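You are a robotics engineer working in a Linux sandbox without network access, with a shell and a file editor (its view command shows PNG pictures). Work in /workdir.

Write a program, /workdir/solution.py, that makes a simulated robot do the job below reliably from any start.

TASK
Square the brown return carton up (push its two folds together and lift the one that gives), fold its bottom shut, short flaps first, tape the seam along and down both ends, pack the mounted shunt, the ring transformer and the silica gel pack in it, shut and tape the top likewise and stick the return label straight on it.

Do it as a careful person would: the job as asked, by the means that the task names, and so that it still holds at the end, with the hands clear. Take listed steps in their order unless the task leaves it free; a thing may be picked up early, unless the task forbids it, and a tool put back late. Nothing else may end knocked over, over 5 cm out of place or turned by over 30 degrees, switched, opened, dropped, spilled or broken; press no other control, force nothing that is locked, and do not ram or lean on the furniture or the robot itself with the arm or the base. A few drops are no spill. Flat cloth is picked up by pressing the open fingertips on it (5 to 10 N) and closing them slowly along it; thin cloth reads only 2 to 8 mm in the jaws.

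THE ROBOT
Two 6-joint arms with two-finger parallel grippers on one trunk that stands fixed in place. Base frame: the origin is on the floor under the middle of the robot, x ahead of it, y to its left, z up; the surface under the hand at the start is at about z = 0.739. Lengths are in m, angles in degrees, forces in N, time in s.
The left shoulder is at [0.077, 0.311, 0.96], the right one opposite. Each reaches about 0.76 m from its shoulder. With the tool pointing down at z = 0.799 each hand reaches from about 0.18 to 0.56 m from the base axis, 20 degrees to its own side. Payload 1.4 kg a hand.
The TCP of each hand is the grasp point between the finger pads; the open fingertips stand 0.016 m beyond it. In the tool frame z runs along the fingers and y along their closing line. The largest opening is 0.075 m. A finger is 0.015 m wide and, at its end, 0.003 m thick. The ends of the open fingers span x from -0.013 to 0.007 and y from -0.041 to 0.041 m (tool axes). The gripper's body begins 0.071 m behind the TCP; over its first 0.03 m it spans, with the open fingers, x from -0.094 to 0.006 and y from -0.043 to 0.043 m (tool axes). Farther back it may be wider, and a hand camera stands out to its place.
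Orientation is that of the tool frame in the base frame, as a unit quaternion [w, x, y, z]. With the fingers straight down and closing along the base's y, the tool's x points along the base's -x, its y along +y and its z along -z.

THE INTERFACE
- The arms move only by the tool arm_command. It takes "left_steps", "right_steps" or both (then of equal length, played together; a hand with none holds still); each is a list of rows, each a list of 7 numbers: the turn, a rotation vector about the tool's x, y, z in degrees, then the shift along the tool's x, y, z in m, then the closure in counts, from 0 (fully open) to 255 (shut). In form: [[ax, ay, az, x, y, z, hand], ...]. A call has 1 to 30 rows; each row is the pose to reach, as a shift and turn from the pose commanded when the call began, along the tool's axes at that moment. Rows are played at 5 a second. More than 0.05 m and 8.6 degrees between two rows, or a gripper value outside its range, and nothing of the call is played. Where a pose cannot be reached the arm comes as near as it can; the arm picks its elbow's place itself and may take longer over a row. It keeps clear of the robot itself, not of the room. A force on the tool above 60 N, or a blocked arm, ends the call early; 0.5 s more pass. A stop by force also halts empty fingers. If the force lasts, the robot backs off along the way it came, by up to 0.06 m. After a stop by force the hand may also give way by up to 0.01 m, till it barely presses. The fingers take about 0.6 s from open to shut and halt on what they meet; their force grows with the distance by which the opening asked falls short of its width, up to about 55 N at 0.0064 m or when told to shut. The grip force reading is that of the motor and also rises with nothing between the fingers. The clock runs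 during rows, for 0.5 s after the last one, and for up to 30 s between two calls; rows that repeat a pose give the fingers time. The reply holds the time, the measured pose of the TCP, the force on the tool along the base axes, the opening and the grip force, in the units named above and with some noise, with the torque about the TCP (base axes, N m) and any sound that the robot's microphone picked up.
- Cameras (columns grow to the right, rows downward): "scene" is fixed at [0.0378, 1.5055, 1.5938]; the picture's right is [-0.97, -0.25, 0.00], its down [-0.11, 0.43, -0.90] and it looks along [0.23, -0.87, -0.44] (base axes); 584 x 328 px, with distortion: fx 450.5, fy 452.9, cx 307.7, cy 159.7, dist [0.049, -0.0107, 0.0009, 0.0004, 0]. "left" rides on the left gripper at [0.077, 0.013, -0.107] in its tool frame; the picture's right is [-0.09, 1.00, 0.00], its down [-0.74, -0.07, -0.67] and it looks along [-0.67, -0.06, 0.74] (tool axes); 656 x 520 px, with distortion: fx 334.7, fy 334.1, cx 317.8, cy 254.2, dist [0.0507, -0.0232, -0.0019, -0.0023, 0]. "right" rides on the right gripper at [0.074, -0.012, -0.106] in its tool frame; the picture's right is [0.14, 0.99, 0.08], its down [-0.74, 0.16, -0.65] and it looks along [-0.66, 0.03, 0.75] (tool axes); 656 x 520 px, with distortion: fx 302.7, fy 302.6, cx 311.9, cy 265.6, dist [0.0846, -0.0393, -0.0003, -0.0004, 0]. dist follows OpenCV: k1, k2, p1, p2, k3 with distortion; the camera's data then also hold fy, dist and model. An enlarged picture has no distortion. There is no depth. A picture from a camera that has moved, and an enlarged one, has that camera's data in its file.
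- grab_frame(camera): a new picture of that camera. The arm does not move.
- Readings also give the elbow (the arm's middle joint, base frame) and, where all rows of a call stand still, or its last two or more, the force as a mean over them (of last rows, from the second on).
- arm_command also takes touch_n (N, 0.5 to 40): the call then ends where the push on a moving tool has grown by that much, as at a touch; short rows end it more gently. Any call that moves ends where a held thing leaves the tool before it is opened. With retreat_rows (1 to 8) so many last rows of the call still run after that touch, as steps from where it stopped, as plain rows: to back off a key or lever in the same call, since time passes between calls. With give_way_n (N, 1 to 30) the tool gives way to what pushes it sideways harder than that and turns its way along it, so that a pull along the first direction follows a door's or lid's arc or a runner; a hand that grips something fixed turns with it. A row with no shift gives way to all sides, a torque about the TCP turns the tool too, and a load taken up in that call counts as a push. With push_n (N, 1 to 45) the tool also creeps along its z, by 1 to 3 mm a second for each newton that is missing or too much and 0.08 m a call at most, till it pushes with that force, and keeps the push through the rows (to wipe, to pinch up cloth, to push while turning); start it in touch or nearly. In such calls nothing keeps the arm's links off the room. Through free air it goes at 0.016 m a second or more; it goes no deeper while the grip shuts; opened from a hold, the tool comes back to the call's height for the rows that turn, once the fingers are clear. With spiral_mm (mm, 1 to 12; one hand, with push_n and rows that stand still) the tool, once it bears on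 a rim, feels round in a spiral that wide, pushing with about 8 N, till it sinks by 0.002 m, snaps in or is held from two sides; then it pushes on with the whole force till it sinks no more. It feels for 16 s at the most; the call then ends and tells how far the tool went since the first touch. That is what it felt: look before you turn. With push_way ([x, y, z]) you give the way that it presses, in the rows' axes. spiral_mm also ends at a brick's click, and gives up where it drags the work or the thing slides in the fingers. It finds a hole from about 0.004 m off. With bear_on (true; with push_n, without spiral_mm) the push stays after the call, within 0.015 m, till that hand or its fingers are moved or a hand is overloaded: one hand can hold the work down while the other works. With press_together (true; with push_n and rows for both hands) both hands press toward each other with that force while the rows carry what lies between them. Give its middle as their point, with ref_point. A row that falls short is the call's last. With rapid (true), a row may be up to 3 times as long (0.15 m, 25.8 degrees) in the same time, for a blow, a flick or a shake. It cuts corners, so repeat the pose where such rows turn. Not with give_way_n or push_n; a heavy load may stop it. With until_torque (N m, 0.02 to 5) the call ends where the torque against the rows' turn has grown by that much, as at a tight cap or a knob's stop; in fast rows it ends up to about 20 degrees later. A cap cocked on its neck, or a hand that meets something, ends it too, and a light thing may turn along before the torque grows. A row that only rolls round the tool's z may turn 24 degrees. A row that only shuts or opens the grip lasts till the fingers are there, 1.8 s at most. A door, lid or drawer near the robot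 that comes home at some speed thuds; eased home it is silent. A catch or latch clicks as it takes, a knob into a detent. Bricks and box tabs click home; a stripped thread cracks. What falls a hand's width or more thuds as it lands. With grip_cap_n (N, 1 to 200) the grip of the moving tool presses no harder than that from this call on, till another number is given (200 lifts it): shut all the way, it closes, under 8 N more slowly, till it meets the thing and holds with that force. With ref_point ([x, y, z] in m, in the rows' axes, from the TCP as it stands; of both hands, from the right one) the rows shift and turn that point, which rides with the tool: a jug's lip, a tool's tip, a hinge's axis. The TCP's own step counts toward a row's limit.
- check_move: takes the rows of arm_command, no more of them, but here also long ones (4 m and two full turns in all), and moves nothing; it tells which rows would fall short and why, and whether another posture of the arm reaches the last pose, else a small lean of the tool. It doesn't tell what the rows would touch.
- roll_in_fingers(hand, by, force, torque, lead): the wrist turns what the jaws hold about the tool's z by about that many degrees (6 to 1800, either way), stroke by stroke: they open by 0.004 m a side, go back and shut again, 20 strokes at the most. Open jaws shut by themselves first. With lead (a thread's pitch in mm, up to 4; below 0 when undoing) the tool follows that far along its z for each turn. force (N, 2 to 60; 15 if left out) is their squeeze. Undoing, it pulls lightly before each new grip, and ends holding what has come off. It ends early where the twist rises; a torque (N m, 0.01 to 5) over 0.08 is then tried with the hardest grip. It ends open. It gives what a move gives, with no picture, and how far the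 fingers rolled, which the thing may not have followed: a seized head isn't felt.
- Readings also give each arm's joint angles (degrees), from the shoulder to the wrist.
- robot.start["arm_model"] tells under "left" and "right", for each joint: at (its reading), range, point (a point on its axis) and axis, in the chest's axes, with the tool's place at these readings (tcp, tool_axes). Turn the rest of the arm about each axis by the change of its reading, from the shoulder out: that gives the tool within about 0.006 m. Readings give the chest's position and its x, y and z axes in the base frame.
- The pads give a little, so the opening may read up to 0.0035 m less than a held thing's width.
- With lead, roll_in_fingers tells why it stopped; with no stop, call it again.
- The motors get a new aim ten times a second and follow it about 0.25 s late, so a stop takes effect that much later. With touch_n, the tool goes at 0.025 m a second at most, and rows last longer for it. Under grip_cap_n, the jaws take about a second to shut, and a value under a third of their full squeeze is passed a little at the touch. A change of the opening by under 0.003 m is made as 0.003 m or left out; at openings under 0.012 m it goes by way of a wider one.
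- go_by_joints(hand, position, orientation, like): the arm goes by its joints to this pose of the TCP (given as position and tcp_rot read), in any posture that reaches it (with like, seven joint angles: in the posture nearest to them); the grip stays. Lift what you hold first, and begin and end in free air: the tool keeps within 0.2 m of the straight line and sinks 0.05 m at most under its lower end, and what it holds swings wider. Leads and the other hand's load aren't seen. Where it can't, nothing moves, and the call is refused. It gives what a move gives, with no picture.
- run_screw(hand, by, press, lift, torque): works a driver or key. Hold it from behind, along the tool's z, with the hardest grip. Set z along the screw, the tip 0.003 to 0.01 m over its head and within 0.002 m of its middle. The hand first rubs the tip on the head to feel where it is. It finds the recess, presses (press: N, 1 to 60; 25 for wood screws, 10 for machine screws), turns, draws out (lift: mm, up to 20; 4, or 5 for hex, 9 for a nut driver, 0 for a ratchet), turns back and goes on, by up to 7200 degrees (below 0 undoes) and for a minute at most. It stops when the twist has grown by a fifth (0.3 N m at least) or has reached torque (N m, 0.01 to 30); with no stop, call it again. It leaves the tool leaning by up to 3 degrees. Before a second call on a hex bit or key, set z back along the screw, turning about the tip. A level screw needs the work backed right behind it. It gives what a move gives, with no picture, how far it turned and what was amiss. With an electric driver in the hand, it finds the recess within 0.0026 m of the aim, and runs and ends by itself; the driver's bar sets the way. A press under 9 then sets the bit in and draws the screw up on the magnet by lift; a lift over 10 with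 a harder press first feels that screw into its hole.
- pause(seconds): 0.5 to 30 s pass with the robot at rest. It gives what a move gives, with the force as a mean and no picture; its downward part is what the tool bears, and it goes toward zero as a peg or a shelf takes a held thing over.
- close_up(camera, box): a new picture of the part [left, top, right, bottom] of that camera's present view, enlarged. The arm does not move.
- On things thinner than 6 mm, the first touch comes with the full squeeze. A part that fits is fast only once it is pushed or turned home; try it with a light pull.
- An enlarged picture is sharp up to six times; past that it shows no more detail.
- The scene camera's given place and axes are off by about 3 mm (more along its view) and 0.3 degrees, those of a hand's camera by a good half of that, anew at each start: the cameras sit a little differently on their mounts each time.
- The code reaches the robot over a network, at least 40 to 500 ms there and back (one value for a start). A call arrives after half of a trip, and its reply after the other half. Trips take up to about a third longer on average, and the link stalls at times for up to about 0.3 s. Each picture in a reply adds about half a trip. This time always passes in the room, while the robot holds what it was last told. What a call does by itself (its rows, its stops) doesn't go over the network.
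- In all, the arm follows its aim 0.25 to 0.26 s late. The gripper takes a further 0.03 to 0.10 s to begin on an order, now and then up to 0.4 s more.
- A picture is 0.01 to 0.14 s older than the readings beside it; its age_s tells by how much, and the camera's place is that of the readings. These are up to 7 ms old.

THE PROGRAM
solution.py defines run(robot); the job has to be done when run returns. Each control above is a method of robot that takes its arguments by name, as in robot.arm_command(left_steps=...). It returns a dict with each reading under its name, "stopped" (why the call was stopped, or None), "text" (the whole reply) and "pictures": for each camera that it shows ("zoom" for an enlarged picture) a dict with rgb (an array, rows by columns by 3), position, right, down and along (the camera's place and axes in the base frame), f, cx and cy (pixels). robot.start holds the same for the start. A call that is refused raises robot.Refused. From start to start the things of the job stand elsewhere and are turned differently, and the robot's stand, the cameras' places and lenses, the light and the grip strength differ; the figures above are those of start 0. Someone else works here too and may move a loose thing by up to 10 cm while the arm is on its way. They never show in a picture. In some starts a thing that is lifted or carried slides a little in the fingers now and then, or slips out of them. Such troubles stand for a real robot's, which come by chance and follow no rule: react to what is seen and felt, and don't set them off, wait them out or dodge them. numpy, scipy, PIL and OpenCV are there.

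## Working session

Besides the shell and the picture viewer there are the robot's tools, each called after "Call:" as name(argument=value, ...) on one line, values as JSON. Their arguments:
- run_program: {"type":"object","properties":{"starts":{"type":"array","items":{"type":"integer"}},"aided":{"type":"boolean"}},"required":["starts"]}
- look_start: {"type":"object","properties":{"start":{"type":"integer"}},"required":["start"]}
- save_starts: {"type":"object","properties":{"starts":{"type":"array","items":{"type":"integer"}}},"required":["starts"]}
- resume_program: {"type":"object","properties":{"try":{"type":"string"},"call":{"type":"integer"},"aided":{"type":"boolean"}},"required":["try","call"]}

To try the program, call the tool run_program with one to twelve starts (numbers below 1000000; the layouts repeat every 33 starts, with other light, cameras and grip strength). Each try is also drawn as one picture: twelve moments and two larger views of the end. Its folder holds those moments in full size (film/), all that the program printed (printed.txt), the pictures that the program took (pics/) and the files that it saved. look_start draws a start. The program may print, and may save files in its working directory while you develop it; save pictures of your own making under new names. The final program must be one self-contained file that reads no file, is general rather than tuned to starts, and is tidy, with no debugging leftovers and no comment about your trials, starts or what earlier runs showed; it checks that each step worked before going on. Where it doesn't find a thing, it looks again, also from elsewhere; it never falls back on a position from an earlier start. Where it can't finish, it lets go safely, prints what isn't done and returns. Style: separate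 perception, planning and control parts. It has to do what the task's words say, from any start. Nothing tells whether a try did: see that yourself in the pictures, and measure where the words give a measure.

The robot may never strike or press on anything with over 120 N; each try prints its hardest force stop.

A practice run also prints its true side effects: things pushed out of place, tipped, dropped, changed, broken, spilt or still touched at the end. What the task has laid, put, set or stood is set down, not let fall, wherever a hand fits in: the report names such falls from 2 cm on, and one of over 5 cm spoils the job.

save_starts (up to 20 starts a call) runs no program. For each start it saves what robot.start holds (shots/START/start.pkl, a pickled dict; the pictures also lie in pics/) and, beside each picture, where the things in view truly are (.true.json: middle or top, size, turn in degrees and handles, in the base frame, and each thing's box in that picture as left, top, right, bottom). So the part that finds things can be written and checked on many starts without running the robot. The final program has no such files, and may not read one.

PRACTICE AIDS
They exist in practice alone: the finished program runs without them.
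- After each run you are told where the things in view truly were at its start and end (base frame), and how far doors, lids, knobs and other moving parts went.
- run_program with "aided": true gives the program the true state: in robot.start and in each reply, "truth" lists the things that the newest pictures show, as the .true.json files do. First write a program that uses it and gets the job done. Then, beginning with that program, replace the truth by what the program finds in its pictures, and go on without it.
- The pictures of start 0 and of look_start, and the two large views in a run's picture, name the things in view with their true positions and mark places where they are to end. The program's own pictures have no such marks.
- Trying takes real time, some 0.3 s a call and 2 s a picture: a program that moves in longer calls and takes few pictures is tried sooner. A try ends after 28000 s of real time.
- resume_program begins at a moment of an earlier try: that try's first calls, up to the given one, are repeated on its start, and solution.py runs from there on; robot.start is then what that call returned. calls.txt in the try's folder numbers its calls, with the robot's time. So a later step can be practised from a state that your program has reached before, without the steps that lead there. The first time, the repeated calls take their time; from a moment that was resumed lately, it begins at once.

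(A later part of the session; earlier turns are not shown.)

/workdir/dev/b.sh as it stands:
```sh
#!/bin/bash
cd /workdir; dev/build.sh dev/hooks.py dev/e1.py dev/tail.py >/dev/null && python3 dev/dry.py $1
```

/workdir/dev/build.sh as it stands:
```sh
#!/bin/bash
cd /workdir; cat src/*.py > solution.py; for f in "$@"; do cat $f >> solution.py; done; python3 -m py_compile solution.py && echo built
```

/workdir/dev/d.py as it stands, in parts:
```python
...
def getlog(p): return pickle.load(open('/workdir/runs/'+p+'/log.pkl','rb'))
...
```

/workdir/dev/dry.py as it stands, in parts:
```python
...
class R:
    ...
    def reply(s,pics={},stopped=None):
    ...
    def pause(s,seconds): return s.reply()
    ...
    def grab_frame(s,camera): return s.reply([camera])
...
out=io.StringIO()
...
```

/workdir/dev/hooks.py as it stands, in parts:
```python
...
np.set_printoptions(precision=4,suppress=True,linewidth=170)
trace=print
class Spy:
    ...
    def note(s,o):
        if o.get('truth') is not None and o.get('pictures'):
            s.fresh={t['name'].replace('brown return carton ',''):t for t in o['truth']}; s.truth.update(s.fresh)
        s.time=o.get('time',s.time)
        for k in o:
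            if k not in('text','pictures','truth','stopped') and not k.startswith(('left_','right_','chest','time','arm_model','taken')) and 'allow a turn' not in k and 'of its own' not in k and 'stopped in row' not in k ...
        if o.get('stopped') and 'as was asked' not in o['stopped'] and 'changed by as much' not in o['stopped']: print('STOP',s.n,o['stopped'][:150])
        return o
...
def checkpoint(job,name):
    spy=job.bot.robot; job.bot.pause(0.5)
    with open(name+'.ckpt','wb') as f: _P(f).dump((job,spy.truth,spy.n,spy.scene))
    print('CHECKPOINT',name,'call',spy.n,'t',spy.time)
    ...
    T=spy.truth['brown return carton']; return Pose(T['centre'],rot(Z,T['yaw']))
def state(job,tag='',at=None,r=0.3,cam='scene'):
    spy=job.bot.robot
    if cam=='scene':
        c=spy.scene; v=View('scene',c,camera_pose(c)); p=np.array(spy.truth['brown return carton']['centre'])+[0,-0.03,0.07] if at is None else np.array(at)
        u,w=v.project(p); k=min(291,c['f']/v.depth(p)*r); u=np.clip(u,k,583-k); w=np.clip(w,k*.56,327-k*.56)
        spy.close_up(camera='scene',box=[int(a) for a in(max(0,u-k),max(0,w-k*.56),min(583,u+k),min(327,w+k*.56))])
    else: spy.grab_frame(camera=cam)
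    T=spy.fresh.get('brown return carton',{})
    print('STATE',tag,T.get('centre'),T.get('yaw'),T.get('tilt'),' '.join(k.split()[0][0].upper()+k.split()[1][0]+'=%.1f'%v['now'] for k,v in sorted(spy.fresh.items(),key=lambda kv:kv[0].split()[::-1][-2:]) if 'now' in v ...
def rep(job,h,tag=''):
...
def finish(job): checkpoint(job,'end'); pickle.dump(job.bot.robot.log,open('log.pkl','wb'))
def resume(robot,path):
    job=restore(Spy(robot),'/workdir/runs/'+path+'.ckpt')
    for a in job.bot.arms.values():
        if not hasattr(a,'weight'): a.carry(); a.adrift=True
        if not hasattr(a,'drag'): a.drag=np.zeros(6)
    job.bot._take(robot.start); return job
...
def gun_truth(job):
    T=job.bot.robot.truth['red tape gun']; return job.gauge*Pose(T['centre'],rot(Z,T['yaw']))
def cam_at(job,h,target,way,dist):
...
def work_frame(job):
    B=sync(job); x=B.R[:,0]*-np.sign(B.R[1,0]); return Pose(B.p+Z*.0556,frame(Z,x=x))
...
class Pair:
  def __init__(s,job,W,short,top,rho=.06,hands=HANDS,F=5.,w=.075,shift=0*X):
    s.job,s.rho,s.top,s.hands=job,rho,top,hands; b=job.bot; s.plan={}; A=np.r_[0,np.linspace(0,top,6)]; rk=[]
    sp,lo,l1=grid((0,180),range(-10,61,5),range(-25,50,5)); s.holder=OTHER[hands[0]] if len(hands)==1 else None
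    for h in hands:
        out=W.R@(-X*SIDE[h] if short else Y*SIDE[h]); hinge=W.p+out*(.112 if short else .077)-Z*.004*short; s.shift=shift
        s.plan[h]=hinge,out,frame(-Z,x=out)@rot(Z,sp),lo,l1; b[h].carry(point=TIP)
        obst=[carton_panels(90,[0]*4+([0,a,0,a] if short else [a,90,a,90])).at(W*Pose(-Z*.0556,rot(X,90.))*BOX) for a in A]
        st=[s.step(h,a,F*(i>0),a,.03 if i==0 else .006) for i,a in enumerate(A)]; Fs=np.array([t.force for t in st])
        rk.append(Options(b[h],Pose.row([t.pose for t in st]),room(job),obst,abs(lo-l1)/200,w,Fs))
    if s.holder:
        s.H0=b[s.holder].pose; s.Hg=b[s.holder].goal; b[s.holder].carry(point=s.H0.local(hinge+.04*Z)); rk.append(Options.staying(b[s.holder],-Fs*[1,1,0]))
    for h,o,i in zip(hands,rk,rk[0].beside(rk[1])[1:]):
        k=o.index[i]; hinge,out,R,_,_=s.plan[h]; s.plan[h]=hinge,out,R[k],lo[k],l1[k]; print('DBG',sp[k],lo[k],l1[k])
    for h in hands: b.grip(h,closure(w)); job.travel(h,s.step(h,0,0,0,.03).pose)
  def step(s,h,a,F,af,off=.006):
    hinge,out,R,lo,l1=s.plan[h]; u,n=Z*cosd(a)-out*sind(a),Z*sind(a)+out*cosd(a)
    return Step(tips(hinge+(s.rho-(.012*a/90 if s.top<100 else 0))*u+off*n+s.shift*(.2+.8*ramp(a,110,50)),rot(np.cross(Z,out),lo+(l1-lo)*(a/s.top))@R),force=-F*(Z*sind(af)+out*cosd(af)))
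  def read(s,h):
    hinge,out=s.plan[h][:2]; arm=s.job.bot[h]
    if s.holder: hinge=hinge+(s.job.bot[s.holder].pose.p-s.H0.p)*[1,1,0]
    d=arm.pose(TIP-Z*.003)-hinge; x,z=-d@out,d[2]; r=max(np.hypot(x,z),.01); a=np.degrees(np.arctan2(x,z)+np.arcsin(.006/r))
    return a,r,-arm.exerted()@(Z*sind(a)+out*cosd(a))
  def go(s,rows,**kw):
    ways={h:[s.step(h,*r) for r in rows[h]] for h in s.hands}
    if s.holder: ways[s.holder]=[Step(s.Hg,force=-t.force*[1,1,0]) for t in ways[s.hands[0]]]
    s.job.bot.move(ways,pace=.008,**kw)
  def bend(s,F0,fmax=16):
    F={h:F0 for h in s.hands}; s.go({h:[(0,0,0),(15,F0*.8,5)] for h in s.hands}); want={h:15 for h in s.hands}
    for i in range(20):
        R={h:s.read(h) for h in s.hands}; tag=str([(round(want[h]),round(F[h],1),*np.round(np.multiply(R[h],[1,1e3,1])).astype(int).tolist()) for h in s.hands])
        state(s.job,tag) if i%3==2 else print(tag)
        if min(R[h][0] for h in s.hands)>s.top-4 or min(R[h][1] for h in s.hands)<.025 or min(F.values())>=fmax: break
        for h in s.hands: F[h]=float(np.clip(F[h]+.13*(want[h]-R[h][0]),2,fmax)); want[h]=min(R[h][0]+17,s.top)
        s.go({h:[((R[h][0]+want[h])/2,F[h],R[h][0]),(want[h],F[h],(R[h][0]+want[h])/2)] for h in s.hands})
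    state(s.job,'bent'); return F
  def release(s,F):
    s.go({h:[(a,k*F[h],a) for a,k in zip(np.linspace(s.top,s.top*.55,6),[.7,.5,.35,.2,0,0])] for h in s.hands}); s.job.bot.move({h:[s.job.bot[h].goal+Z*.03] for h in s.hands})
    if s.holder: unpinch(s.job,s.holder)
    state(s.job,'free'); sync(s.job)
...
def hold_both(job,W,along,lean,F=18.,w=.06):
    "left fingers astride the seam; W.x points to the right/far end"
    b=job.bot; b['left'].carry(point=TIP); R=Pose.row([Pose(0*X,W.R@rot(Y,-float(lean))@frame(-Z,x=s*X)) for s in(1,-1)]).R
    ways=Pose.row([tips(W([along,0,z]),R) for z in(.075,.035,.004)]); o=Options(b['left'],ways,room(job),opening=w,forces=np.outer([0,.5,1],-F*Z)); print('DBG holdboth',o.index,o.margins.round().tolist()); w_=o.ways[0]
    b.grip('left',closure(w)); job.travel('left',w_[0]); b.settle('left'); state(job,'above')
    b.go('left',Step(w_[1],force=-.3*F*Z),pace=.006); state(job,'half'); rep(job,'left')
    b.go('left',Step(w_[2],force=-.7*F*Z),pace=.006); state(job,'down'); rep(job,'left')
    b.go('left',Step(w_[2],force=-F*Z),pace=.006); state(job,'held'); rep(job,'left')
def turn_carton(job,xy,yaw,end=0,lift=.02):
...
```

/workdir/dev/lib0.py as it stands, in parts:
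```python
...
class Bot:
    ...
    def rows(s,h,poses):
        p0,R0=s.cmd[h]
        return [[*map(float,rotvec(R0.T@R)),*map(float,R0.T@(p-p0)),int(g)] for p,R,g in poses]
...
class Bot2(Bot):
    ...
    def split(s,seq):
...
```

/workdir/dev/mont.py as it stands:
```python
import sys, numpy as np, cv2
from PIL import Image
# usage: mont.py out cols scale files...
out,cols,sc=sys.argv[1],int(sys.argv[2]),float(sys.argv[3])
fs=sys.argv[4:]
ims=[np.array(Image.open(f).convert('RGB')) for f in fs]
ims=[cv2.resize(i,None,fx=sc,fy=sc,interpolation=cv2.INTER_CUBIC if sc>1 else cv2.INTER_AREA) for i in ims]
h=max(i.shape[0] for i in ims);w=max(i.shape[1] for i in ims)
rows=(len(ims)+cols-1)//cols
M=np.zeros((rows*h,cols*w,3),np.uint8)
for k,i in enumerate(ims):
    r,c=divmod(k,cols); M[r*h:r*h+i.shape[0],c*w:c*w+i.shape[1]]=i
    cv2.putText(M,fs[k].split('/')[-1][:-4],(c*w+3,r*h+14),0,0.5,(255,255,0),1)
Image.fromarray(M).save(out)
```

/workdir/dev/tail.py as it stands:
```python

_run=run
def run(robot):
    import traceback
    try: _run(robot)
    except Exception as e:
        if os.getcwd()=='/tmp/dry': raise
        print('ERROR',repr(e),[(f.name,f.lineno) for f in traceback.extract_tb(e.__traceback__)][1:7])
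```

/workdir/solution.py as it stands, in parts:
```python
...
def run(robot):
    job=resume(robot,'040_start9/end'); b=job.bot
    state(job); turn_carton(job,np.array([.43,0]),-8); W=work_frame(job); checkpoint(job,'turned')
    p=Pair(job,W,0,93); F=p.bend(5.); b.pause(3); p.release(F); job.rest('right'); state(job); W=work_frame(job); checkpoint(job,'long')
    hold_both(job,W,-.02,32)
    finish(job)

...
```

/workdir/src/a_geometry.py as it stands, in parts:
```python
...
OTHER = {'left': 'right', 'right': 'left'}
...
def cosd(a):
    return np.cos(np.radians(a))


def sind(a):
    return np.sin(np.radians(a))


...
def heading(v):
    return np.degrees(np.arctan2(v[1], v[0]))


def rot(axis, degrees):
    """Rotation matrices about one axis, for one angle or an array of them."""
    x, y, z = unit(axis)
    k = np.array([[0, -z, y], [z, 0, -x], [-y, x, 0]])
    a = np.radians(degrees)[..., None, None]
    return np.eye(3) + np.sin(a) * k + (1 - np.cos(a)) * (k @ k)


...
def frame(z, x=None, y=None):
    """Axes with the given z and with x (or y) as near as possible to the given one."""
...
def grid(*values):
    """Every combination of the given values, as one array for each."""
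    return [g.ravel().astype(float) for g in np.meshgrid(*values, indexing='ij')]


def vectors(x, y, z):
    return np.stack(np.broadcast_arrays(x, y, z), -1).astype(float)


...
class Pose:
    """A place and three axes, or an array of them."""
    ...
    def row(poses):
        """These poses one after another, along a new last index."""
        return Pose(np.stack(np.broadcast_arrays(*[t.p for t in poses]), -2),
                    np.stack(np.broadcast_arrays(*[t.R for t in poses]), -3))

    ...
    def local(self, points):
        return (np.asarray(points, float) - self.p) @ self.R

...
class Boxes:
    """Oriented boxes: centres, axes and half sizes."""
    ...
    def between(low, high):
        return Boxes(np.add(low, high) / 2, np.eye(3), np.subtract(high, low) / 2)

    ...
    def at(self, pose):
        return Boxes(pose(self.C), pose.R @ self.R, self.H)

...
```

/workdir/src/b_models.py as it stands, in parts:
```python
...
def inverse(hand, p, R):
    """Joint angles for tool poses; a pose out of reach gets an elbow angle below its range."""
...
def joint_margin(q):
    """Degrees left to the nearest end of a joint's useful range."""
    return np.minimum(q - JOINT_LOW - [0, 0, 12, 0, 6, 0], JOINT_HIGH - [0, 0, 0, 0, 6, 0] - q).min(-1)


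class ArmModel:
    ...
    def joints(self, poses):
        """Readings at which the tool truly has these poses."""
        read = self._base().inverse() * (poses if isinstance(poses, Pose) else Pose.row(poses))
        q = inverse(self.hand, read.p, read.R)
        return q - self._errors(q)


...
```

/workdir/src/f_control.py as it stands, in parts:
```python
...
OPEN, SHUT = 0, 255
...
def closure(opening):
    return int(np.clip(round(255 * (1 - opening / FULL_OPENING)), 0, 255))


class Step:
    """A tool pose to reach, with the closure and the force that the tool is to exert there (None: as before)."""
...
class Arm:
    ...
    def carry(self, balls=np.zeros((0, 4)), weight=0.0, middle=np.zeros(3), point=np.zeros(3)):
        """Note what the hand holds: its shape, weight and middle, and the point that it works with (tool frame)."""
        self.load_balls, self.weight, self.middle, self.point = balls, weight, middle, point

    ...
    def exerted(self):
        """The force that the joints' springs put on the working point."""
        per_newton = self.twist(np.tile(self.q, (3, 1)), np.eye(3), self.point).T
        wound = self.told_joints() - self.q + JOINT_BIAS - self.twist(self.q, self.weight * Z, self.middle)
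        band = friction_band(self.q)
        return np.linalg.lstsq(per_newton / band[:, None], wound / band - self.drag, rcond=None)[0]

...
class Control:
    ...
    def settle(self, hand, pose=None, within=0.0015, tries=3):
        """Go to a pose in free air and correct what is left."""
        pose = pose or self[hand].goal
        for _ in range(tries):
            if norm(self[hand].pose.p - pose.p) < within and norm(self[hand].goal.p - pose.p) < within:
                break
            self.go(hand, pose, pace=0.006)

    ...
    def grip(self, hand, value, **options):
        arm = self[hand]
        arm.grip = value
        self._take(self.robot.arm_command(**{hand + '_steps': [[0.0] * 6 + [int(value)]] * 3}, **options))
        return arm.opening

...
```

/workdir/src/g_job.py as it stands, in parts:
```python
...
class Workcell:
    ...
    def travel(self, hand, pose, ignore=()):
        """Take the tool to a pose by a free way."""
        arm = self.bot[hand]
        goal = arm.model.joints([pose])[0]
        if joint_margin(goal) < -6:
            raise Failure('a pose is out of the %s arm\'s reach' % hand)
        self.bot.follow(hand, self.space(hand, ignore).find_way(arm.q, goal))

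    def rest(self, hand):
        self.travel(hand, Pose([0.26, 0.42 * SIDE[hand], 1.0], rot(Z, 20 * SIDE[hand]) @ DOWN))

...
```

View /workdir/dev/m.png

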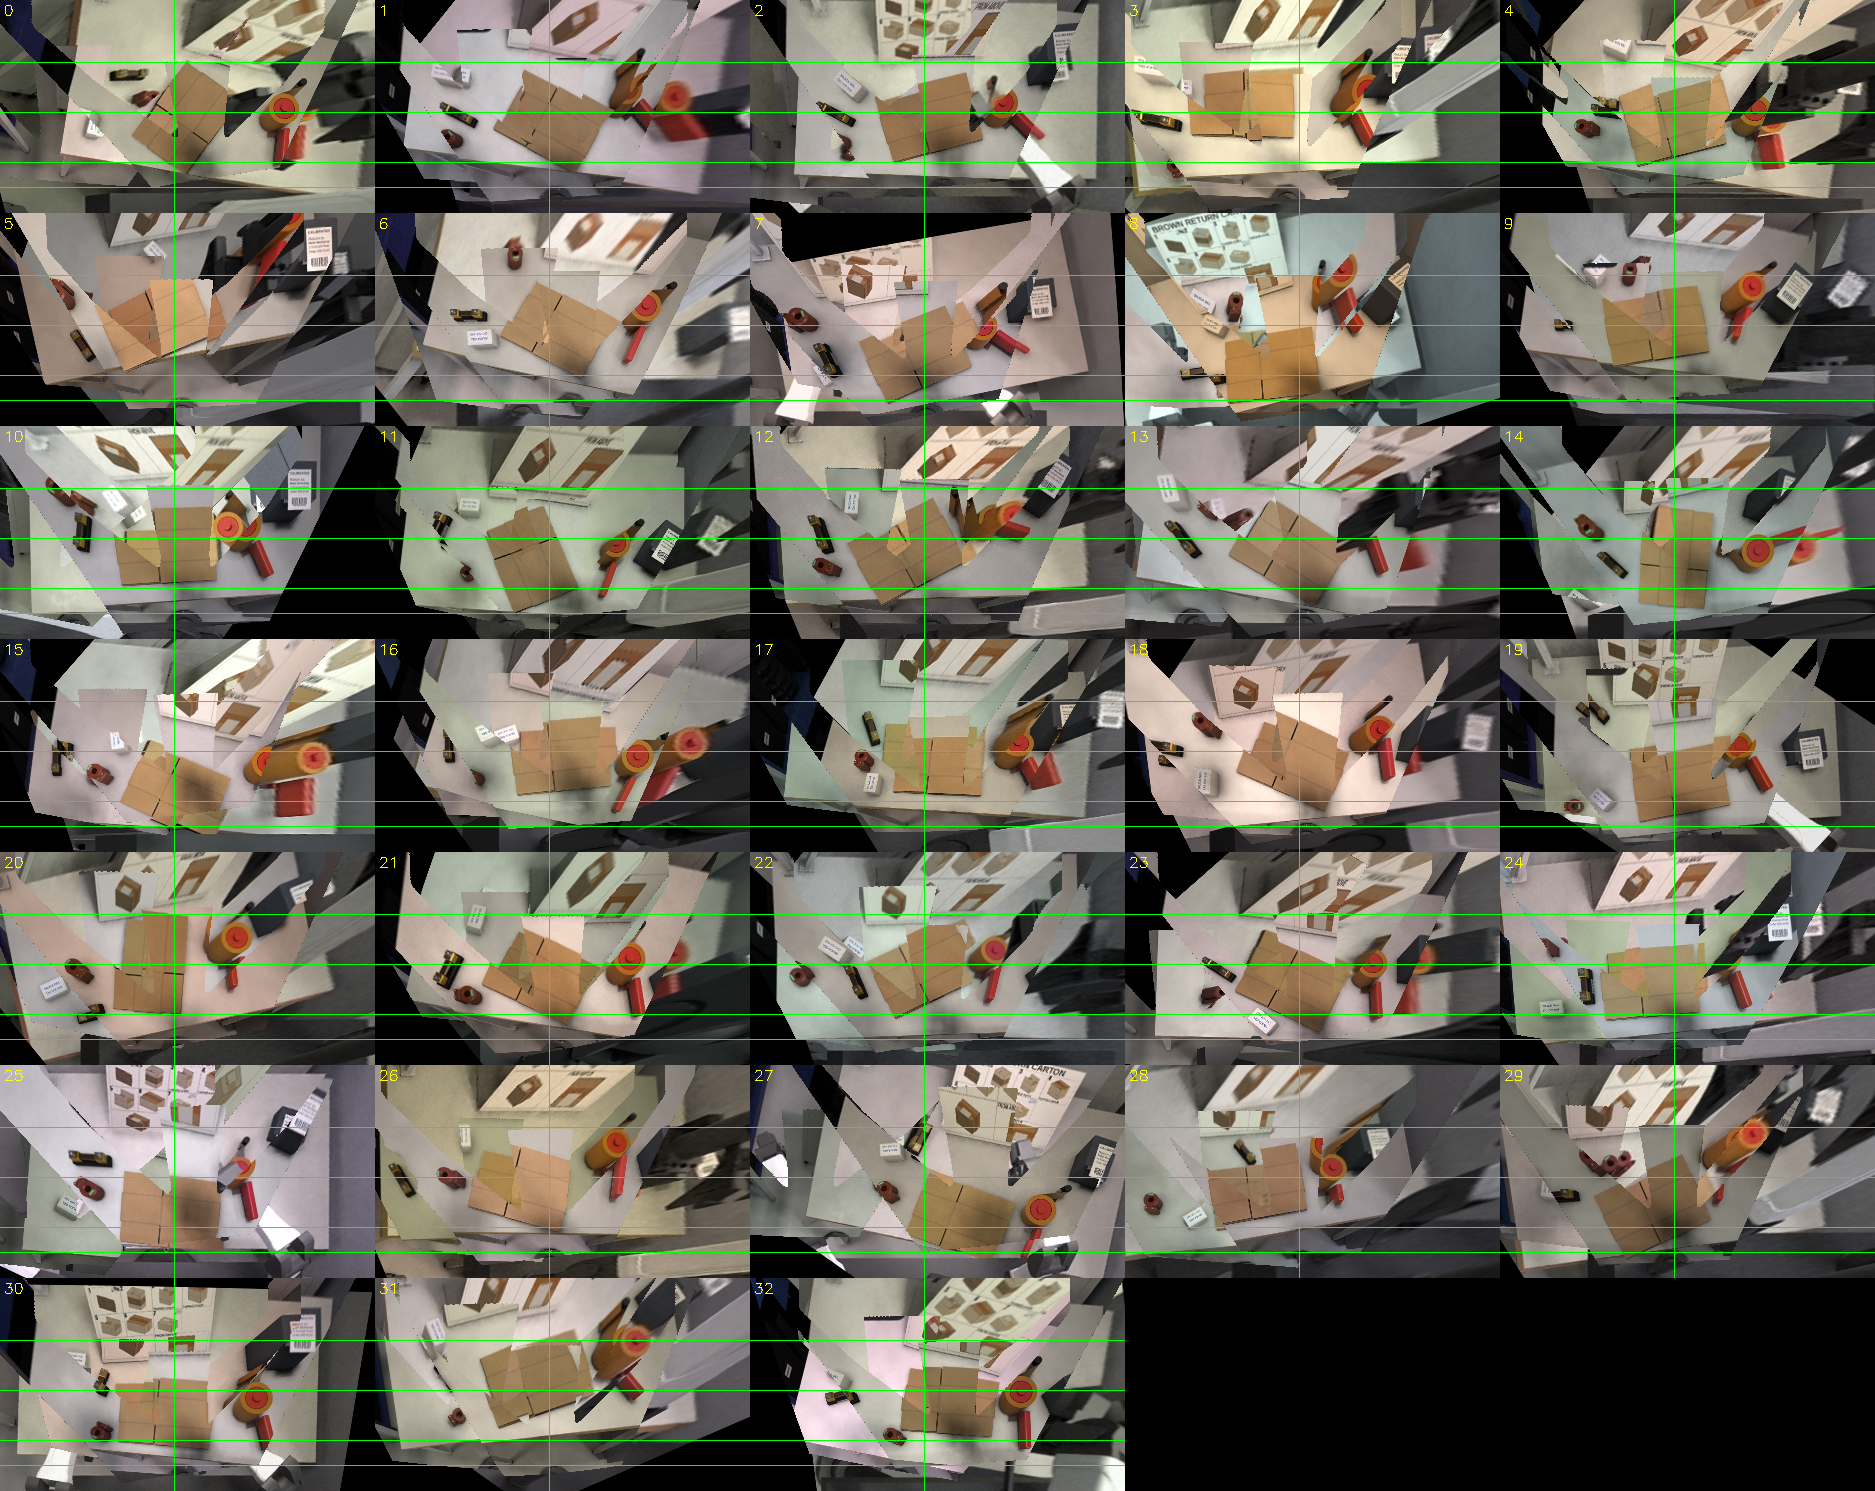

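```bash
cd /workdir && cat >> dev/hooks.py <<'E'
ROL=np.array([.1415,-.0505,0])
GUN_BOXES=Boxes.between([-.154,-.029,-.022],[-.02,-.006,.022])+Boxes.between([-.02,-.046,-.029],[.088,.062,.029])+Boxes.between([.088,-.063,-.029],[.154,-.02,.027])
GUN_BALLS=np.array([[x,-.0175,0,.024] for x in(-.135,-.1,-.065,-.03)]+[[.034+.028*cosd(a),.008+.028*sind(a),0,.031] for a in range(0,360,60)]+[[.105,-.04,0,.027],[.135,-.045,0,.027]])
def gun_grip(B,lam,gx): return Pose(vectors(gx,-.0175,.004),rot(Y,-lam)@frame(-Z,x=X if B else -X))
def gun_load(arm,H): arm.carry(np.c_[H.local(GUN_BALLS[:,:3]),GUN_BALLS[:,3]],4.2,H.local([.01,-.005,0]),H.local(ROL))
def gun_at(x,z,t): return Pose([x,0,z],rot(Y,float(t))@np.column_stack([-Z,-X,Y]))*Pose(-ROL)
def take_gun(job,G,H):
    b=job.bot; T=G*H; b.grip('right',closure(.055)); job.travel('right',T-T.R[:,2]*.06); b.go('right',T,pace=.01); b.settle('right'); print('grip',b.grip('right',SHUT)); job.H=H
    gun_load(b['right'],H); job.things.pop('red tape gun',0); b.go('right',T+Z*.06,pace=.01)
def put_gun(job,G):
    b=job.bot; T=G*job.H; job.travel('right',T+Z*.05); b.go('right',T+Z*.003,pace=.008); b['right'].carry(); b.go('right',T); b.grip('right',closure(.05)); b.go('right',T-T.R[:,2]*.06); job.things['red tape gun']=GUN_BOXES.at(G)
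def gun_err(job,tag,at,r=.16):
    state(job,tag,at=at,r=r); T=job.bot.robot.fresh.get('red tape gun'); a=job.bot['right']; G=a.pose*job.H.inverse()
    print('  roller',(job.S.local(G(ROL))*1e3).round(),'X',(a.exerted()@job.S.R).round(1),'F',(a.felt@job.S.R).round(1),*(('err c,h',(G.local(job.gauge(T['centre']))*1e3).round(),(G.local(job.gauge(T['handles'][0]))*1e3-[-94,-16.5,0]).round()) if T else ()),[(k,v) for k,v in job.bot.robot.fresh.items() if 'tape' in k and 'gun' not in k])
E
cat > dev/e1.py <<'E'
def run(robot):
    job=resume(robot,'041_start9/end'); b=job.bot; state(job); W=work_frame(job); S=job.S=W*Pose(Z*.002,rot(Z,180.))
    job.things['beyond reach']=Boxes.between([.78,-1,.7],[1.2,1,1.03]); job.things['feeder']=Boxes([.583,-.44,.78],rot(Z,-127.),[.055,.07,.04])
    G=gun_truth(job); job.things['red tape gun']=GUN_BOXES.at(G); take_gun(job,G,gun_grip(0,25.,-.055))
    G=Pose([.43,-.3,G.p[2]],rot(Z,95.)); put_gun(job,G); b.robot.grab_frame(camera='right'); G2=gun_truth(job); print(G.p,G2.p,heading(G2.R[:,0]))
    H=gun_grip(1,15.,-.055); take_gun(job,G2,H)
    P=lambda *a: S*gun_at(*a)*H
    print('DBG',b['right'].model.joints([G*H]+[P(*a) for a in [(-.15,-.045,-25),(-.126,.012,-25),(-.04,.012,-10),(.126,.012,50),(.126,-.07,50),(.13,-.07,10)]]).round().tolist())
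    job.travel('right',P(-.16,-.045,-25)); b.settle('right'); gun_err(job,'before',S([-.1,0,0])); checkpoint(job,'ready')
    b.go('right',P(-.126,-.045,-25),Step(P(-.126,-.045,-25),force=S.R[:,0]*4),pace=.005); gun_err(job,'touch',S([-.1,0,0]),.12)
    b.go('right',P(-.126,-.02,-25),pace=.005); gun_err(job,'up',S([-.1,0,0]),.12)
    b.go('right',P(-.126,0,-25),pace=.005); gun_err(job,'edge',S([-.1,0,0]),.12)
    b.go('right',*[Step(P(-.114-.012*cosd(a),.012*sind(a),-25),force=S.R@[4*cosd(a),0,-5*sind(a)]) for a in(30,60,90)],P(-.09,.012,-25),pace=.005); gun_err(job,'top',S([-.1,0,0]),.12)
    b.go('right',P(-.05,.012,-20),pace=.005); gun_err(job,'top',S([-.1,0,0]),.12); b.robot.grab_frame(camera='left')
    finish(job)
E
dev/b.sh
```

```text
  File "solution.py", line 1303, in run
    try: _run(robot)
  File "solution.py", line 1289, in run
    H=gun_grip(1,15.,-.055); take_gun(job,G2,H)
  File "solution.py", line 1277, in take_gun
    b=job.bot; T=G*H; b.grip('right',closure(.055)); job.travel('right',T-T.R[:,2]*.06); b.go('right',T,pace=.01); b.settle('right'); print('grip',b.grip('right',SHUT)); job.H=H
  File "solution.py", line 1012, in travel
    raise Failure('a pose is out of the %s arm\'s reach' % hand)
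sol.Failure: a pose is out of the right arm's reach
```

```bash
cd /workdir && sed -i "s/G2=gun_truth(job);/G2=G if DRY else gun_truth(job);/" dev/e1.py && sed -i "s/^trace=print/trace=print; DRY=__name__=='sol'/" dev/hooks.py && dev/b.sh
```

```text
DBG [[-19.0, 49.0, 88.0, 49.0, 74.0, 64.0], [9.0, 69.0, -47.0, 59.0, 14.0, -27.0], [9.0, 63.0, -47.0, 63.0, 15.0, -25.0], [15.0, 47.0, 28.0, 51.0, 22.0, -25.0], [78.0, -3
  File "solution.py", line 1303, in run
    try: _run(robot)
  File "solution.py", line 1292, in run
    job.travel('right',P(-.16,-.045,-25)); b.settle('right'); gun_err(job,'before',S([-.1,0,0])); checkpoint(job,'ready')
  File "solution.py", line 1012, in travel
    raise Failure('a pose is out of the %s arm\'s reach' % hand)
sol.Failure: a pose is out of the right arm's reach
```

```bash
cd /workdir && cat > dev/t.py <<'E'
exec(open('/workdir/dev/d.py').read())
def path(t0,t1,t2): return Pose.row([gun_at(*a) for a in [(-.15,-.045,t0),(-.126,-.045,t0),(-.126,.012,t0),(0,.012,(t0+t1)/2),(.126,.012,t1),(.126,-.07,t1),(.14,-.07,t2)]])
lam,gx=grid(range(0,46,5),(-.04,-.06))
H=gun_grip(1,lam,gx)
for sched in ((-30,50,10),(0,50,10)):
  P=path(*sched); print(sched,list(range(60,190,15)))
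  for x,y in ((.38,0),(.43,0),(.48,0),(.43,-.08),(.48,-.08)):
    best=[]
    for yaw in range(60,190,15):
        q=np.concatenate([inverse('right',T.p,T.R) for top in (.933,.857) for T in [(Pose([x,y,top],rot(Z,float(yaw)))*P)[None]*H[:,None]]],1)
        m=joint_margin(q).min(1); a=m.argmax(); best.append('%4d(%2d)'%(round(m[a]),lam[a]))
    print(x,y,*best)
E
python3 dev/t.py
```

```text
(-30, 50, 10) [60, 75, 90, 105, 120, 135, 150, 165, 180]
0.38 0 -140( 0)  -46( 0)  -19( 0)   13( 0)   22( 5)   29(10)   19(10)    4( 5)  -31( 0)
0.43 0  -80( 0)  -55( 0)  -26( 0)   18( 5)   28( 5)   29(10)   19(10)  -20( 0)  -51( 0)
0.48 0  -92( 0)  -66( 0)  -35( 0)   16( 0)   34( 5)   30(10)    5( 0)  -44( 0)  -75( 0)
0.43 -0.08  -47( 0)  -21( 0)   10( 5)   20( 5)   29( 5)   20(10)   12(10)  -25( 0)  -52( 0)
0.48 -0.08  -61( 0)  -33( 0)   10( 0)   25( 5)   32(10)   21(10)   -6( 0)  -43( 0)  -70( 0)
(0, 50, 10) [60, 75, 90, 105, 120, 135, 150, 165, 180]
0.38 0 -140( 0)  -46( 0)  -19( 0)   15( 0)   25( 0)   29(10)   33(20)   18(20)   -6(10)
0.43 0  -80( 0)  -55( 0)  -26( 0)   21( 0)   31( 0)   35(10)   35(20)   12(10)  -11( 0)
0.48 0  -92( 0)  -66( 0)  -35( 0)   25( 0)   34( 5)   39(15)   25(10)    3( 5)  -29( 0)
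0.43 -0.08  -47( 0)  -21( 0)   13( 0)   22( 0)   29( 5)   32(15)   24(25)   -3(15)  -19( 0)
0.48 -0.08  -61( 0)  -33( 0)   19( 0)   28( 0)   33(10)   38(20)   18(15)   -4( 5)  -24( 0)
```

```bash
cd /workdir && python3 - <<'E'
s=open('dev/hooks.py').read()
s=s.replace("""    sp,lo,l1=grid((0,180),range(-10,61,5),range(-25,50,5)); s.holder=OTHER[hands[0]] if len(hands)==1 else None
    for h in hands:
""","""    s.holder=OTHER[hands[0]] if len(hands)==1 else None; ws={h:w if short or h=='right' else 0 for h in hands}
    for h in hands:
        w=ws[h]; sp,lo,l1,sd=grid((0,180),range(-10,61,5),range(-25,50,5),[0]) if w else grid(range(0,360,30),range(0,51,10),range(0,41,10),range(-45,46,15))
""").replace("s.plan[h]=hinge,out,frame(-Z,x=out)@rot(Z,sp),lo,l1","s.plan[h]=hinge,out,rot(out,sd)@frame(-Z,x=out)@rot(Z,sp),lo,l1").replace("; print('DBG',sp[k],lo[k],l1[k])","; print('DBG',R[k][:,2],lo[k],l1[k])").replace("hinge,out,R,_,_=s.plan[h]","hinge,out,R,lo,l1=s.plan[h]").replace("for h in hands: b.grip(h,closure(w)); job.travel","for h in hands: b.grip(h,closure(ws[h])); job.travel").replace(">s.top-4 or",">s.top-7 or")
open('dev/hooks.py','w').write(s)
s=open('dev/e1.py').read()
s=s.replace("job=resume(robot,'041_start9/end'); b=job.bot; state(job); W=work_frame(job);","""job=resume(robot,'040_start9/end'); b=job.bot
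    state(job); turn_carton(job,np.array([.45,0]),-45); W=work_frame(job)
    p=Pair(job,W,0,93); F=p.bend(5.); b.pause(2); p.release(F); job.rest('right'); state(job); W=work_frame(job); checkpoint(job,'long')
    hold_both(job,W,-.02,32); W=work_frame(job);""").replace("gun_grip(1,15.","gun_grip(1,10.")
open('dev/e1.py','w').write(s)
E
dev/b.sh
```

```text
DBG turn left [ 17. 128.  45.]
DBG pair [ 38. 125.  15.] [ 47. 146.  28.] 0.027
DBG [ 0.5    -0.5    -0.7071] 30.0 30.0
DBG [ 0.  0. -1.] 35.0 35.0
DBG holdboth [1] [[33.0, 140.0, inf]]
  File "solution.py", line 1307, in run
    try: _run(robot)
  File "solution.py", line 1291, in run
    G=gun_truth(job); job.things['red tape gun']=GUN_BOXES.at(G); take_gun(job,G,gun_grip(0,25.,-.055))
  File "solution.py", line 1278, in take_gun
    b=job.bot; T=G*H; b.grip('right',closure(.055)); job.travel('right',T-T.R[:,2]*.06); b.go('right',T,pace=.01); b.settle('right'); print('grip',b.grip('right',SHUT)); job.H=H
  File "solution.py", line 1012, in travel
    raise Failure('a pose is out of the %s arm\'s reach' % hand)
sol.Failure: a pose is out of the right arm's reach
```

```bash
cd /workdir && sed -i "s/return job.gauge\*Pose(T\['centre'\],rot(Z,T\['yaw'\]))/return (Pose() if DRY else job.gauge)*Pose(T['centre'],rot(Z,T['yaw']))/" dev/hooks.py && dev/b.sh
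```

```text
DBG turn left [ 17. 128.  45.]
DBG pair [ 38. 125.  15.] [ 47. 146.  28.] 0.027
DBG [ 0.5    -0.5    -0.7071] 30.0 30.0
DBG [ 0.  0. -1.] 35.0 35.0
DBG holdboth [1] [[33.0, 140.0, inf]]
DBG [[-17.0, 46.0, 90.0, 47.0, 78.0, 66.0], [-2.0, 33.0, 81.0, -11.0, 37.0, 13.0], [-0.0, 28.0, 76.0, -2.0, 39.0, 14.0], [16.0, 7.0, 98.0, -5.0, 57.0, 3.0], [82.0, 15.0, 
DRY OK t=130
```

Call:
resume_program(try="040_start9", call=184, aided=true)

```text
start 9: the program ran to its end; ended at 566 s after 79 calls; force stops 0; side effects: ret carton back bottom is still touched; ret carton front bottom is still touched; ret gun is still touched; picture: runs/042_start9/film.png
truly, at the start (base frame, m): brown return carton middle [0.489, 0.125, 0.747], turned -80.0 degrees; mounted shunt middle [0.491, 0.417, 0.76], turned -88.0 degrees; brown return carton inside top [0.441, 0.117, 0.824], turned -80.0 degrees; ring transformer middle [0.707, 0.185, 0.764], turned -98.0 degrees; silica gel pack middle [0.705, 0.329, 0.761], turned 49.0 degrees; return label middle [0.583, -0.429, 0.821], turned -127.0 degrees; brown return carton back bottom flap middle [0.423, -0.038, 0.757], turned to 0.0 degrees (shut 90.0, open 0.0); brown return carton left bottom flap middle [0.395, 0.145, 0.754], turned to 0.0 degrees (shut 90.0, open 0.0); brown return carton front bottom flap middle [0.397, 0.109, 0.747], turned to 0.0 degrees (shut 90.0, open 0.0); brown return carton back wall middle [0.515, -0.022, 0.757], turned to 178.0 degrees (shut 90.0, open 0.0); brown return carton left wall middle [0.483, 0.16, 0.754], turned to 2.0 degrees (shut 90.0, open 0.0); brown return carton left top flap middle [0.572, 0.175, 0.754], turned to 0.0 degrees (shut 90.0, open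 0.0); brown return carton back top flap middle [0.608, -0.006, 0.757], turned to 0.0 degrees (shut 90.0, open 0.0); brown return carton front top flap middle [0.582, 0.142, 0.747], turned to 0.0 degrees (shut 90.0, open 0.0); red tape gun middle [0.594, -0.266, 0.775], turned -14.0 degrees
truly, at the end (base frame, m): brown return carton middle [0.397, -0.049, 0.877], turned -44.0 degrees; mounted shunt middle [0.491, 0.417, 0.76], turned -88.0 degrees; brown return carton inside top [0.451, 0.006, 0.927], turned -44.0 degrees; ring transformer middle [0.707, 0.185, 0.764], turned -98.0 degrees; silica gel pack middle [0.705, 0.329, 0.761], turned 49.0 degrees; return label middle [0.583, -0.429, 0.821], turned -127.0 degrees; brown return carton left bottom flap middle [0.399, 0.054, 0.927], turned to 92.8 degrees (shut 90.0, open 0.0); brown return carton front bottom flap middle [0.424, -0.021, 0.933], turned to 90.4 degrees (shut 90.0, open 0.0); brown return carton back bottom flap middle [0.482, 0.03, 0.933], turned to 90.4 degrees (shut 90.0, open 0.0); red tape gun middle [0.592, -0.144, 1.04], turned 135.0 degrees; brown return carton left wall middle [0.373, 0.082, 0.877], turned to 87.5 degrees (shut 90.0, open 0.0); brown return carton right bottom flap middle [0.507, -0.046, 0.926], turned to 94.7 degrees (shut 90.0, open 0.0); brown return carton back wall middle [0.509, 0.057, 0.877], turned to 92.5 degrees (shut 90.0, open 0.0); brown return carton right wall middle [0.533, -0.074, 0.877], turned to 87.5 degrees (shut 90.0, open 0.0); brown return carton left top flap middle [0.373, 0.082, 0.787], turned to 0.0 degrees (shut 90.0, open 0.0); brown return carton back top flap middle [0.508, 0.056, 0.783], turned to 1.6 degrees (shut 90.0, open 0.0)
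truly, parts that move: brown return carton back bottom flap turns from 90 (shut) to 0 (open) degrees: 0 at the start, 0 to 90.4 on the way, 90.4 at the end; brown return carton left bottom flap turns from 90 (shut) to 0 (open) degrees: 0 at the start, 0 to 92.9 on the way, 92.8 at the end; brown return carton front bottom flap turns from 90 (shut) to 0 (open) degrees: 0 at the start, -0.9 to 90.4 on the way, 90.4 at the end; brown return carton back wall turns from 90 (shut) to 0 (open) degrees: 178 at the start, 89.6 to 178 on the way, 92.5 at the end; brown return carton left wall turns from 90 (shut) to 0 (open) degrees: 2 at the start, 2 to 90.4 on the way, 87.5 at the end; brown return carton left top flap turns from 90 (shut) to 0 (open) degrees: 0 at the start, 0 to 0 on the way, 0 at the end; brown return carton back top flap turns from 90 (shut) to 0 (open) degrees: 0 at the start, 0 to 6.2 on the way, 1.6 at the end; brown return carton front top flap turns from 90 (shut) to 0 (open) degrees: 0 at the start, -3.1 to 2.2 on the way, 0.3 at the end
.3 Lb=92.8 Rb=94.7 Bt=1.9 Ft=0.0 Lt=0.0 Bw=92.6 Lw=87.4 Rw=87.4
STATE half [0.397, -0.048, 0.877] -44.0 90 Bb=67.2 Fb=66.3 Lb=92.8 Rb=94.7 Bt=1.7 Ft=0.2 Lt=0.0 Bw=92.6 Lw=87.4 Rw=87.4
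 l p [0.428 0.022 0.973] e [-5.2  4.8 -3.8] r [ 1.2  1.5 -0. ] F [ 4.1 -2.5  7.6] X [ 0.7 -1.2 -5.9] w 0.0598
STATE down [0.397, -0.049, 0.877] -44.0 90 Bb=90.4 Fb=90.4 Lb=92.8 Rb=94.7 Bt=1.7 Ft=0.3 Lt=0.0 Bw=92.6 Lw=87.4 Rw=87.4
 l p [0.428 0.022 0.95 ] e [-5.5  5.4  3.4] r [0.9 1.  0.1] F [-1.6  1.1 18.2] X [  2.8  -2.9 -19.1] w 0.0589
STATE held [0.397, -0.049, 0.877] -44.0 90 Bb=90.4 Fb=90.4 Lb=92.8 Rb=94.7 Bt=1.7 Ft=0.3 Lt=0.0 Bw=92.6 Lw=87.4 Rw=87.4
 l p [0.425 0.024 0.947] e [-8.1  7.   0.5] r [1.4 1.7 0. ] F [-1.6  2.4 21.9] X [  3.   -2.9 -22.9] w 0.0589
grip 0.0218
[ 0.43   -0.3     0.7743] [ 0.4302 -0.2929  0.7743] 94.21890672534946
grip 0.0218
DBG [[-17.0, 46.0, 90.0, 47.0, 78.0, 66.0], [-3.0, 34.0, 79.0, -10.0, 36.0, 13.0], [-1.0, 29.0, 75.0, -1.0, 38.0, 14.0], [15.0, 7.0, 97.0, -5.0, 56.0, 3.0], [81.0, 15.0, 102.0, -19.0, 131.0, -45.0], [82.0, 22.0, 113.0, -37.0, 131.0, -45.0], [58.0, 1.0, 121.0, -23.0, 102.0, -8.0]]
STATE before [0.397, -0.049, 0.877] -44.0 90 Bb=90.4 Fb=90.4 Lb=92.8 Rb=94.7 Ft=0.3 Lt=0.0 Bw=92.5 Lw=87.5 Rw=87.5
  roller [-158.    2.  -45.] X [ 0.5  0.6 -1.4] F [ 7.   6.  -6.1] err c,h [-0.  1.  1.] [-0.  1.  1.] []
CHECKPOINT ready call 251 t 549.3
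NOTE 252 heard rip
STATE touch [0.397, -0.049, 0.877] -44.0 90 Bb=90.4 Fb=90.4 Lb=92.8 Rb=94.7 Ft=0.3 Lt=0.0 Bw=92.5 Lw=87.5 Rw=87.5
  roller [-124.    0.  -49.] X [3.6 0.8 0.2] F [-9.4 -5.4 -4.1] err c,h [-0.  3.  1.] [0. 3. 2.] []
STATE up [0.397, -0.049, 0.877] -44.0 90 Bb=90.4 Fb=90.4 Lb=92.8 Rb=94.7 Ft=0.3 Lt=0.0 Bw=92.5 Lw=87.5 Rw=87.5
  roller [-124.    1.  -27.] X [3.2 1.7 0.5] F [-4.5  0.4 -7.6] err c,h [-0.  4.  1.] [1. 3. 3.] []
STATE edge [0.397, -0.049, 0.877] -44.0 90 Bb=90.4 Fb=90.4 Lb=92.8 Rb=94.7 Ft=0.3 Lt=0.0 Bw=92.5 Lw=87.5 Rw=87.5
  roller [-123.    2.  -11.] X [3.2 1.9 0.8] F [-2.8 -1.3 -7.8] err c,h [-0.  3.  1.] [0. 4. 2.] []
STATE top [0.397, -0.049, 0.877] -44.0 90 Bb=90.4 Fb=90.4 Lb=92.8 Rb=94.7 Ft=0.3 Lt=0.0 Bw=92.5 Lw=87.5 Rw=87.5
  roller [-125.    3.  -24.] X [ 2.4 -0.5 -0.4] F [-9.4 -5.3 -2.1] err c,h [1. 2. 1.] [1. 3. 2.] []
STATE top [0.397, -0.049, 0.877] -44.0 90 Bb=90.4 Fb=90.4 Lb=92.8 Rb=94.7 Ft=0.3 Lt=0.0 Bw=92.5 Lw=87.5 Rw=87.5
  roller [-124.    1.  -23.] X [ 5.1 -1.2 -1.6] F [-10.7  -4.5  -2.6] err c,h [0. 3. 2.] [1. 2. 2.] []
CHECKPOINT end call 263 t 565.8
```

```bash
cd /workdir && python3 dev/mont.py dev/m.png 3 0.9 $(ls runs/042_start9/pics/*.png | tail -7 | sed 6d); python3 - <<'E'
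exec(open('/workdir/dev/d.py').read())
for n,k,kw,o in getlog('042_start9'):
    if 'heard' in o: print(n,k,o['heard'])
    if n==252: print(o['text'][-600:])
E
```

```text
252 arm_command rip
rce: 0.1
left_joint angles: [36.4, 24.1, 0.0, 85.1, 41.7, 87.5, -7.3]
left_elbow: [0.1631, 0.2239, 1.2009]
right_position: [0.6166, -0.1679, 1.0519]
right_tcp_rot: [0.515, -0.181, 0.733, 0.406]
right_force: [10.5, -2.8, -4.1]
right_moment: [-0.53, -0.35, 0.02]
right_grip_width: 0.0218
right_grip_force: 50.0
right_joint angles: [-0.6, 30.7, 0.0, 85.7, -13.4, 38.0, 14.0]
right_elbow: [0.2149, -0.302, 1.1871]
right joints allow a turn about the tool's z of: [90.0, -130.0]
chest position: [-0.0, -0.0002, 0.96]
chest axes: [[1.0, 0.0, 0.0002], [0.0, 1.0, 0.0001], [-0.0002, -0.0001, 1.0]]
heard: rip
254 arm_command rip
256 arm_command rip
260 arm_command rip
```

View /workdir/dev/m.png

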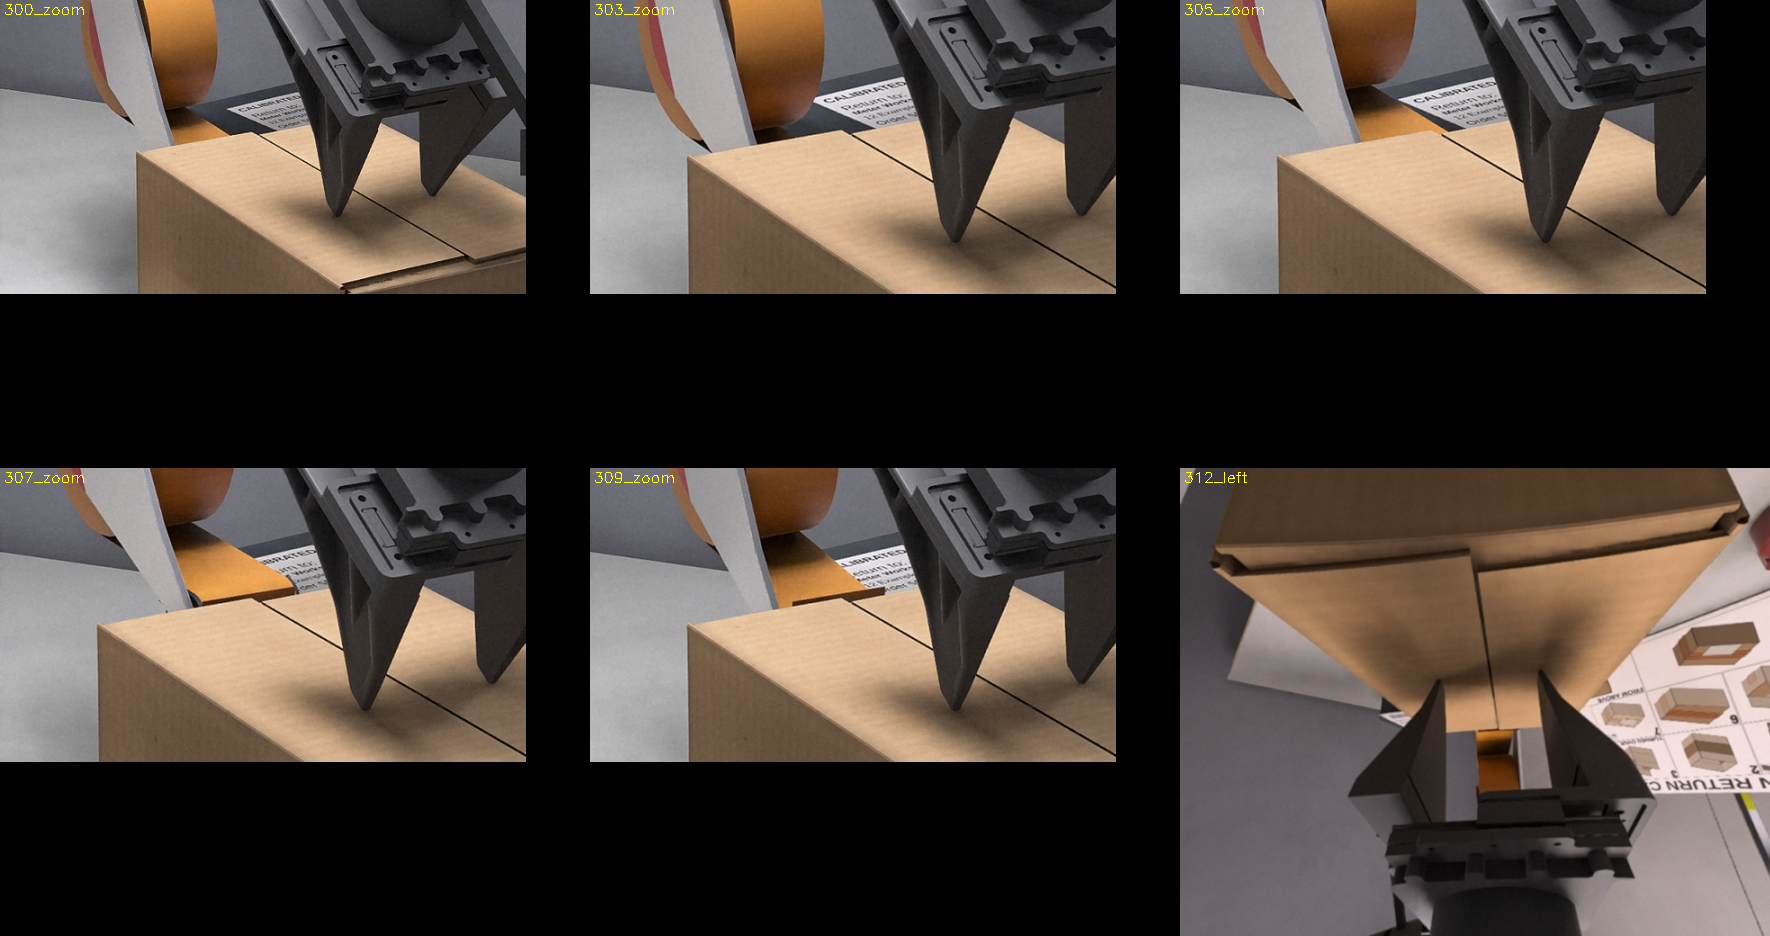

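```bash
cd /workdir
python3 - <<'E'
s=open('dev/hooks.py').read()
s=s.replace("        s.time=o.get('time',s.time)\n","        s.time=o.get('time',s.time); s.heard=s.__dict__.get('heard',[])+([o['heard']] if 'heard' in o else [])\n")
s=s.replace("""    state(job,tag,at=at,r=r); T=job.bot.robot.fresh.get('red tape gun');""","""    state(job,tag,at=at,r=r,brief=1); T=job.bot.robot.fresh.get('red tape gun');""")
s=s.replace("'F',(a.felt@job.S.R).round(1),*(('err c,h',(G.local(job.gauge(T['centre']))*1e3).round(),(G.local(job.gauge(T['handles'][0]))*1e3-[-94,-16.5,0]).round()) if T else ()),[(k,v) for k,v in job.bot.robot.fresh.items() if 'tape' in k and 'gun' not in k])","*(('err',(G.local(job.gauge(T['centre']))*1e3).round()) if T else ()),job.bot.robot.heard); job.bot.robot.heard=[]")
s=s.replace("def state(job,tag='',at=None,r=0.3,cam='scene'):","def state(job,tag='',at=None,r=0.3,cam='scene',brief=0):").replace("key=lambda kv:kv[0].split()[::-1][-2:]) if 'now' in v))","key=lambda kv:kv[0].split()[::-1][-2:]) if 'now' in v and not(brief and (k[0] in 'lr' or 'wall' in k))),end='' if brief else '\\n')")
open('dev/hooks.py','w').write(s)
E
cat > dev/e1.py <<'E'
def run(robot):
    job=resume(robot,'042_start9/ready'); b=job.bot; S,H=job.S,job.H
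    def go(*rows,r=.12):
        b.go('right',*[Step(S*gun_at(x,z,t)*H,force=S.R@[fx,0,fz]) for x,z,t,fx,fz in rows],pace=.005); gun_err(job,'',S([rows[-1][0],0,0.01]),r)
    go((-.125,-.045,-25,0,0),(-.125,-.045,-25,3,.5))
    go((-.125,-.02,-25,3,1.5),(-.125,.004,-25,1.5,2))
    go((-.12,.012,-25,1.5,1.5),(-.105,.012,-25,1.5,0))
    go((-.1,.012,-25,1.5,-4),(-.05,.012,-20,2,-4)); b.robot.grab_frame(camera='left'); checkpoint(job,'third')
    b.go('left',Step(b['left'].goal,force=-6*Z)); go((-.05,.012,-20,2,-4))
    b.go('left',Step(b['left'].goal+.03*Z,force=0*Z)); go((-.05,.012,-20,2,-4),r=.16)
    finish(job)
E
dev/b.sh
```

```text
DRY OK t=18
```

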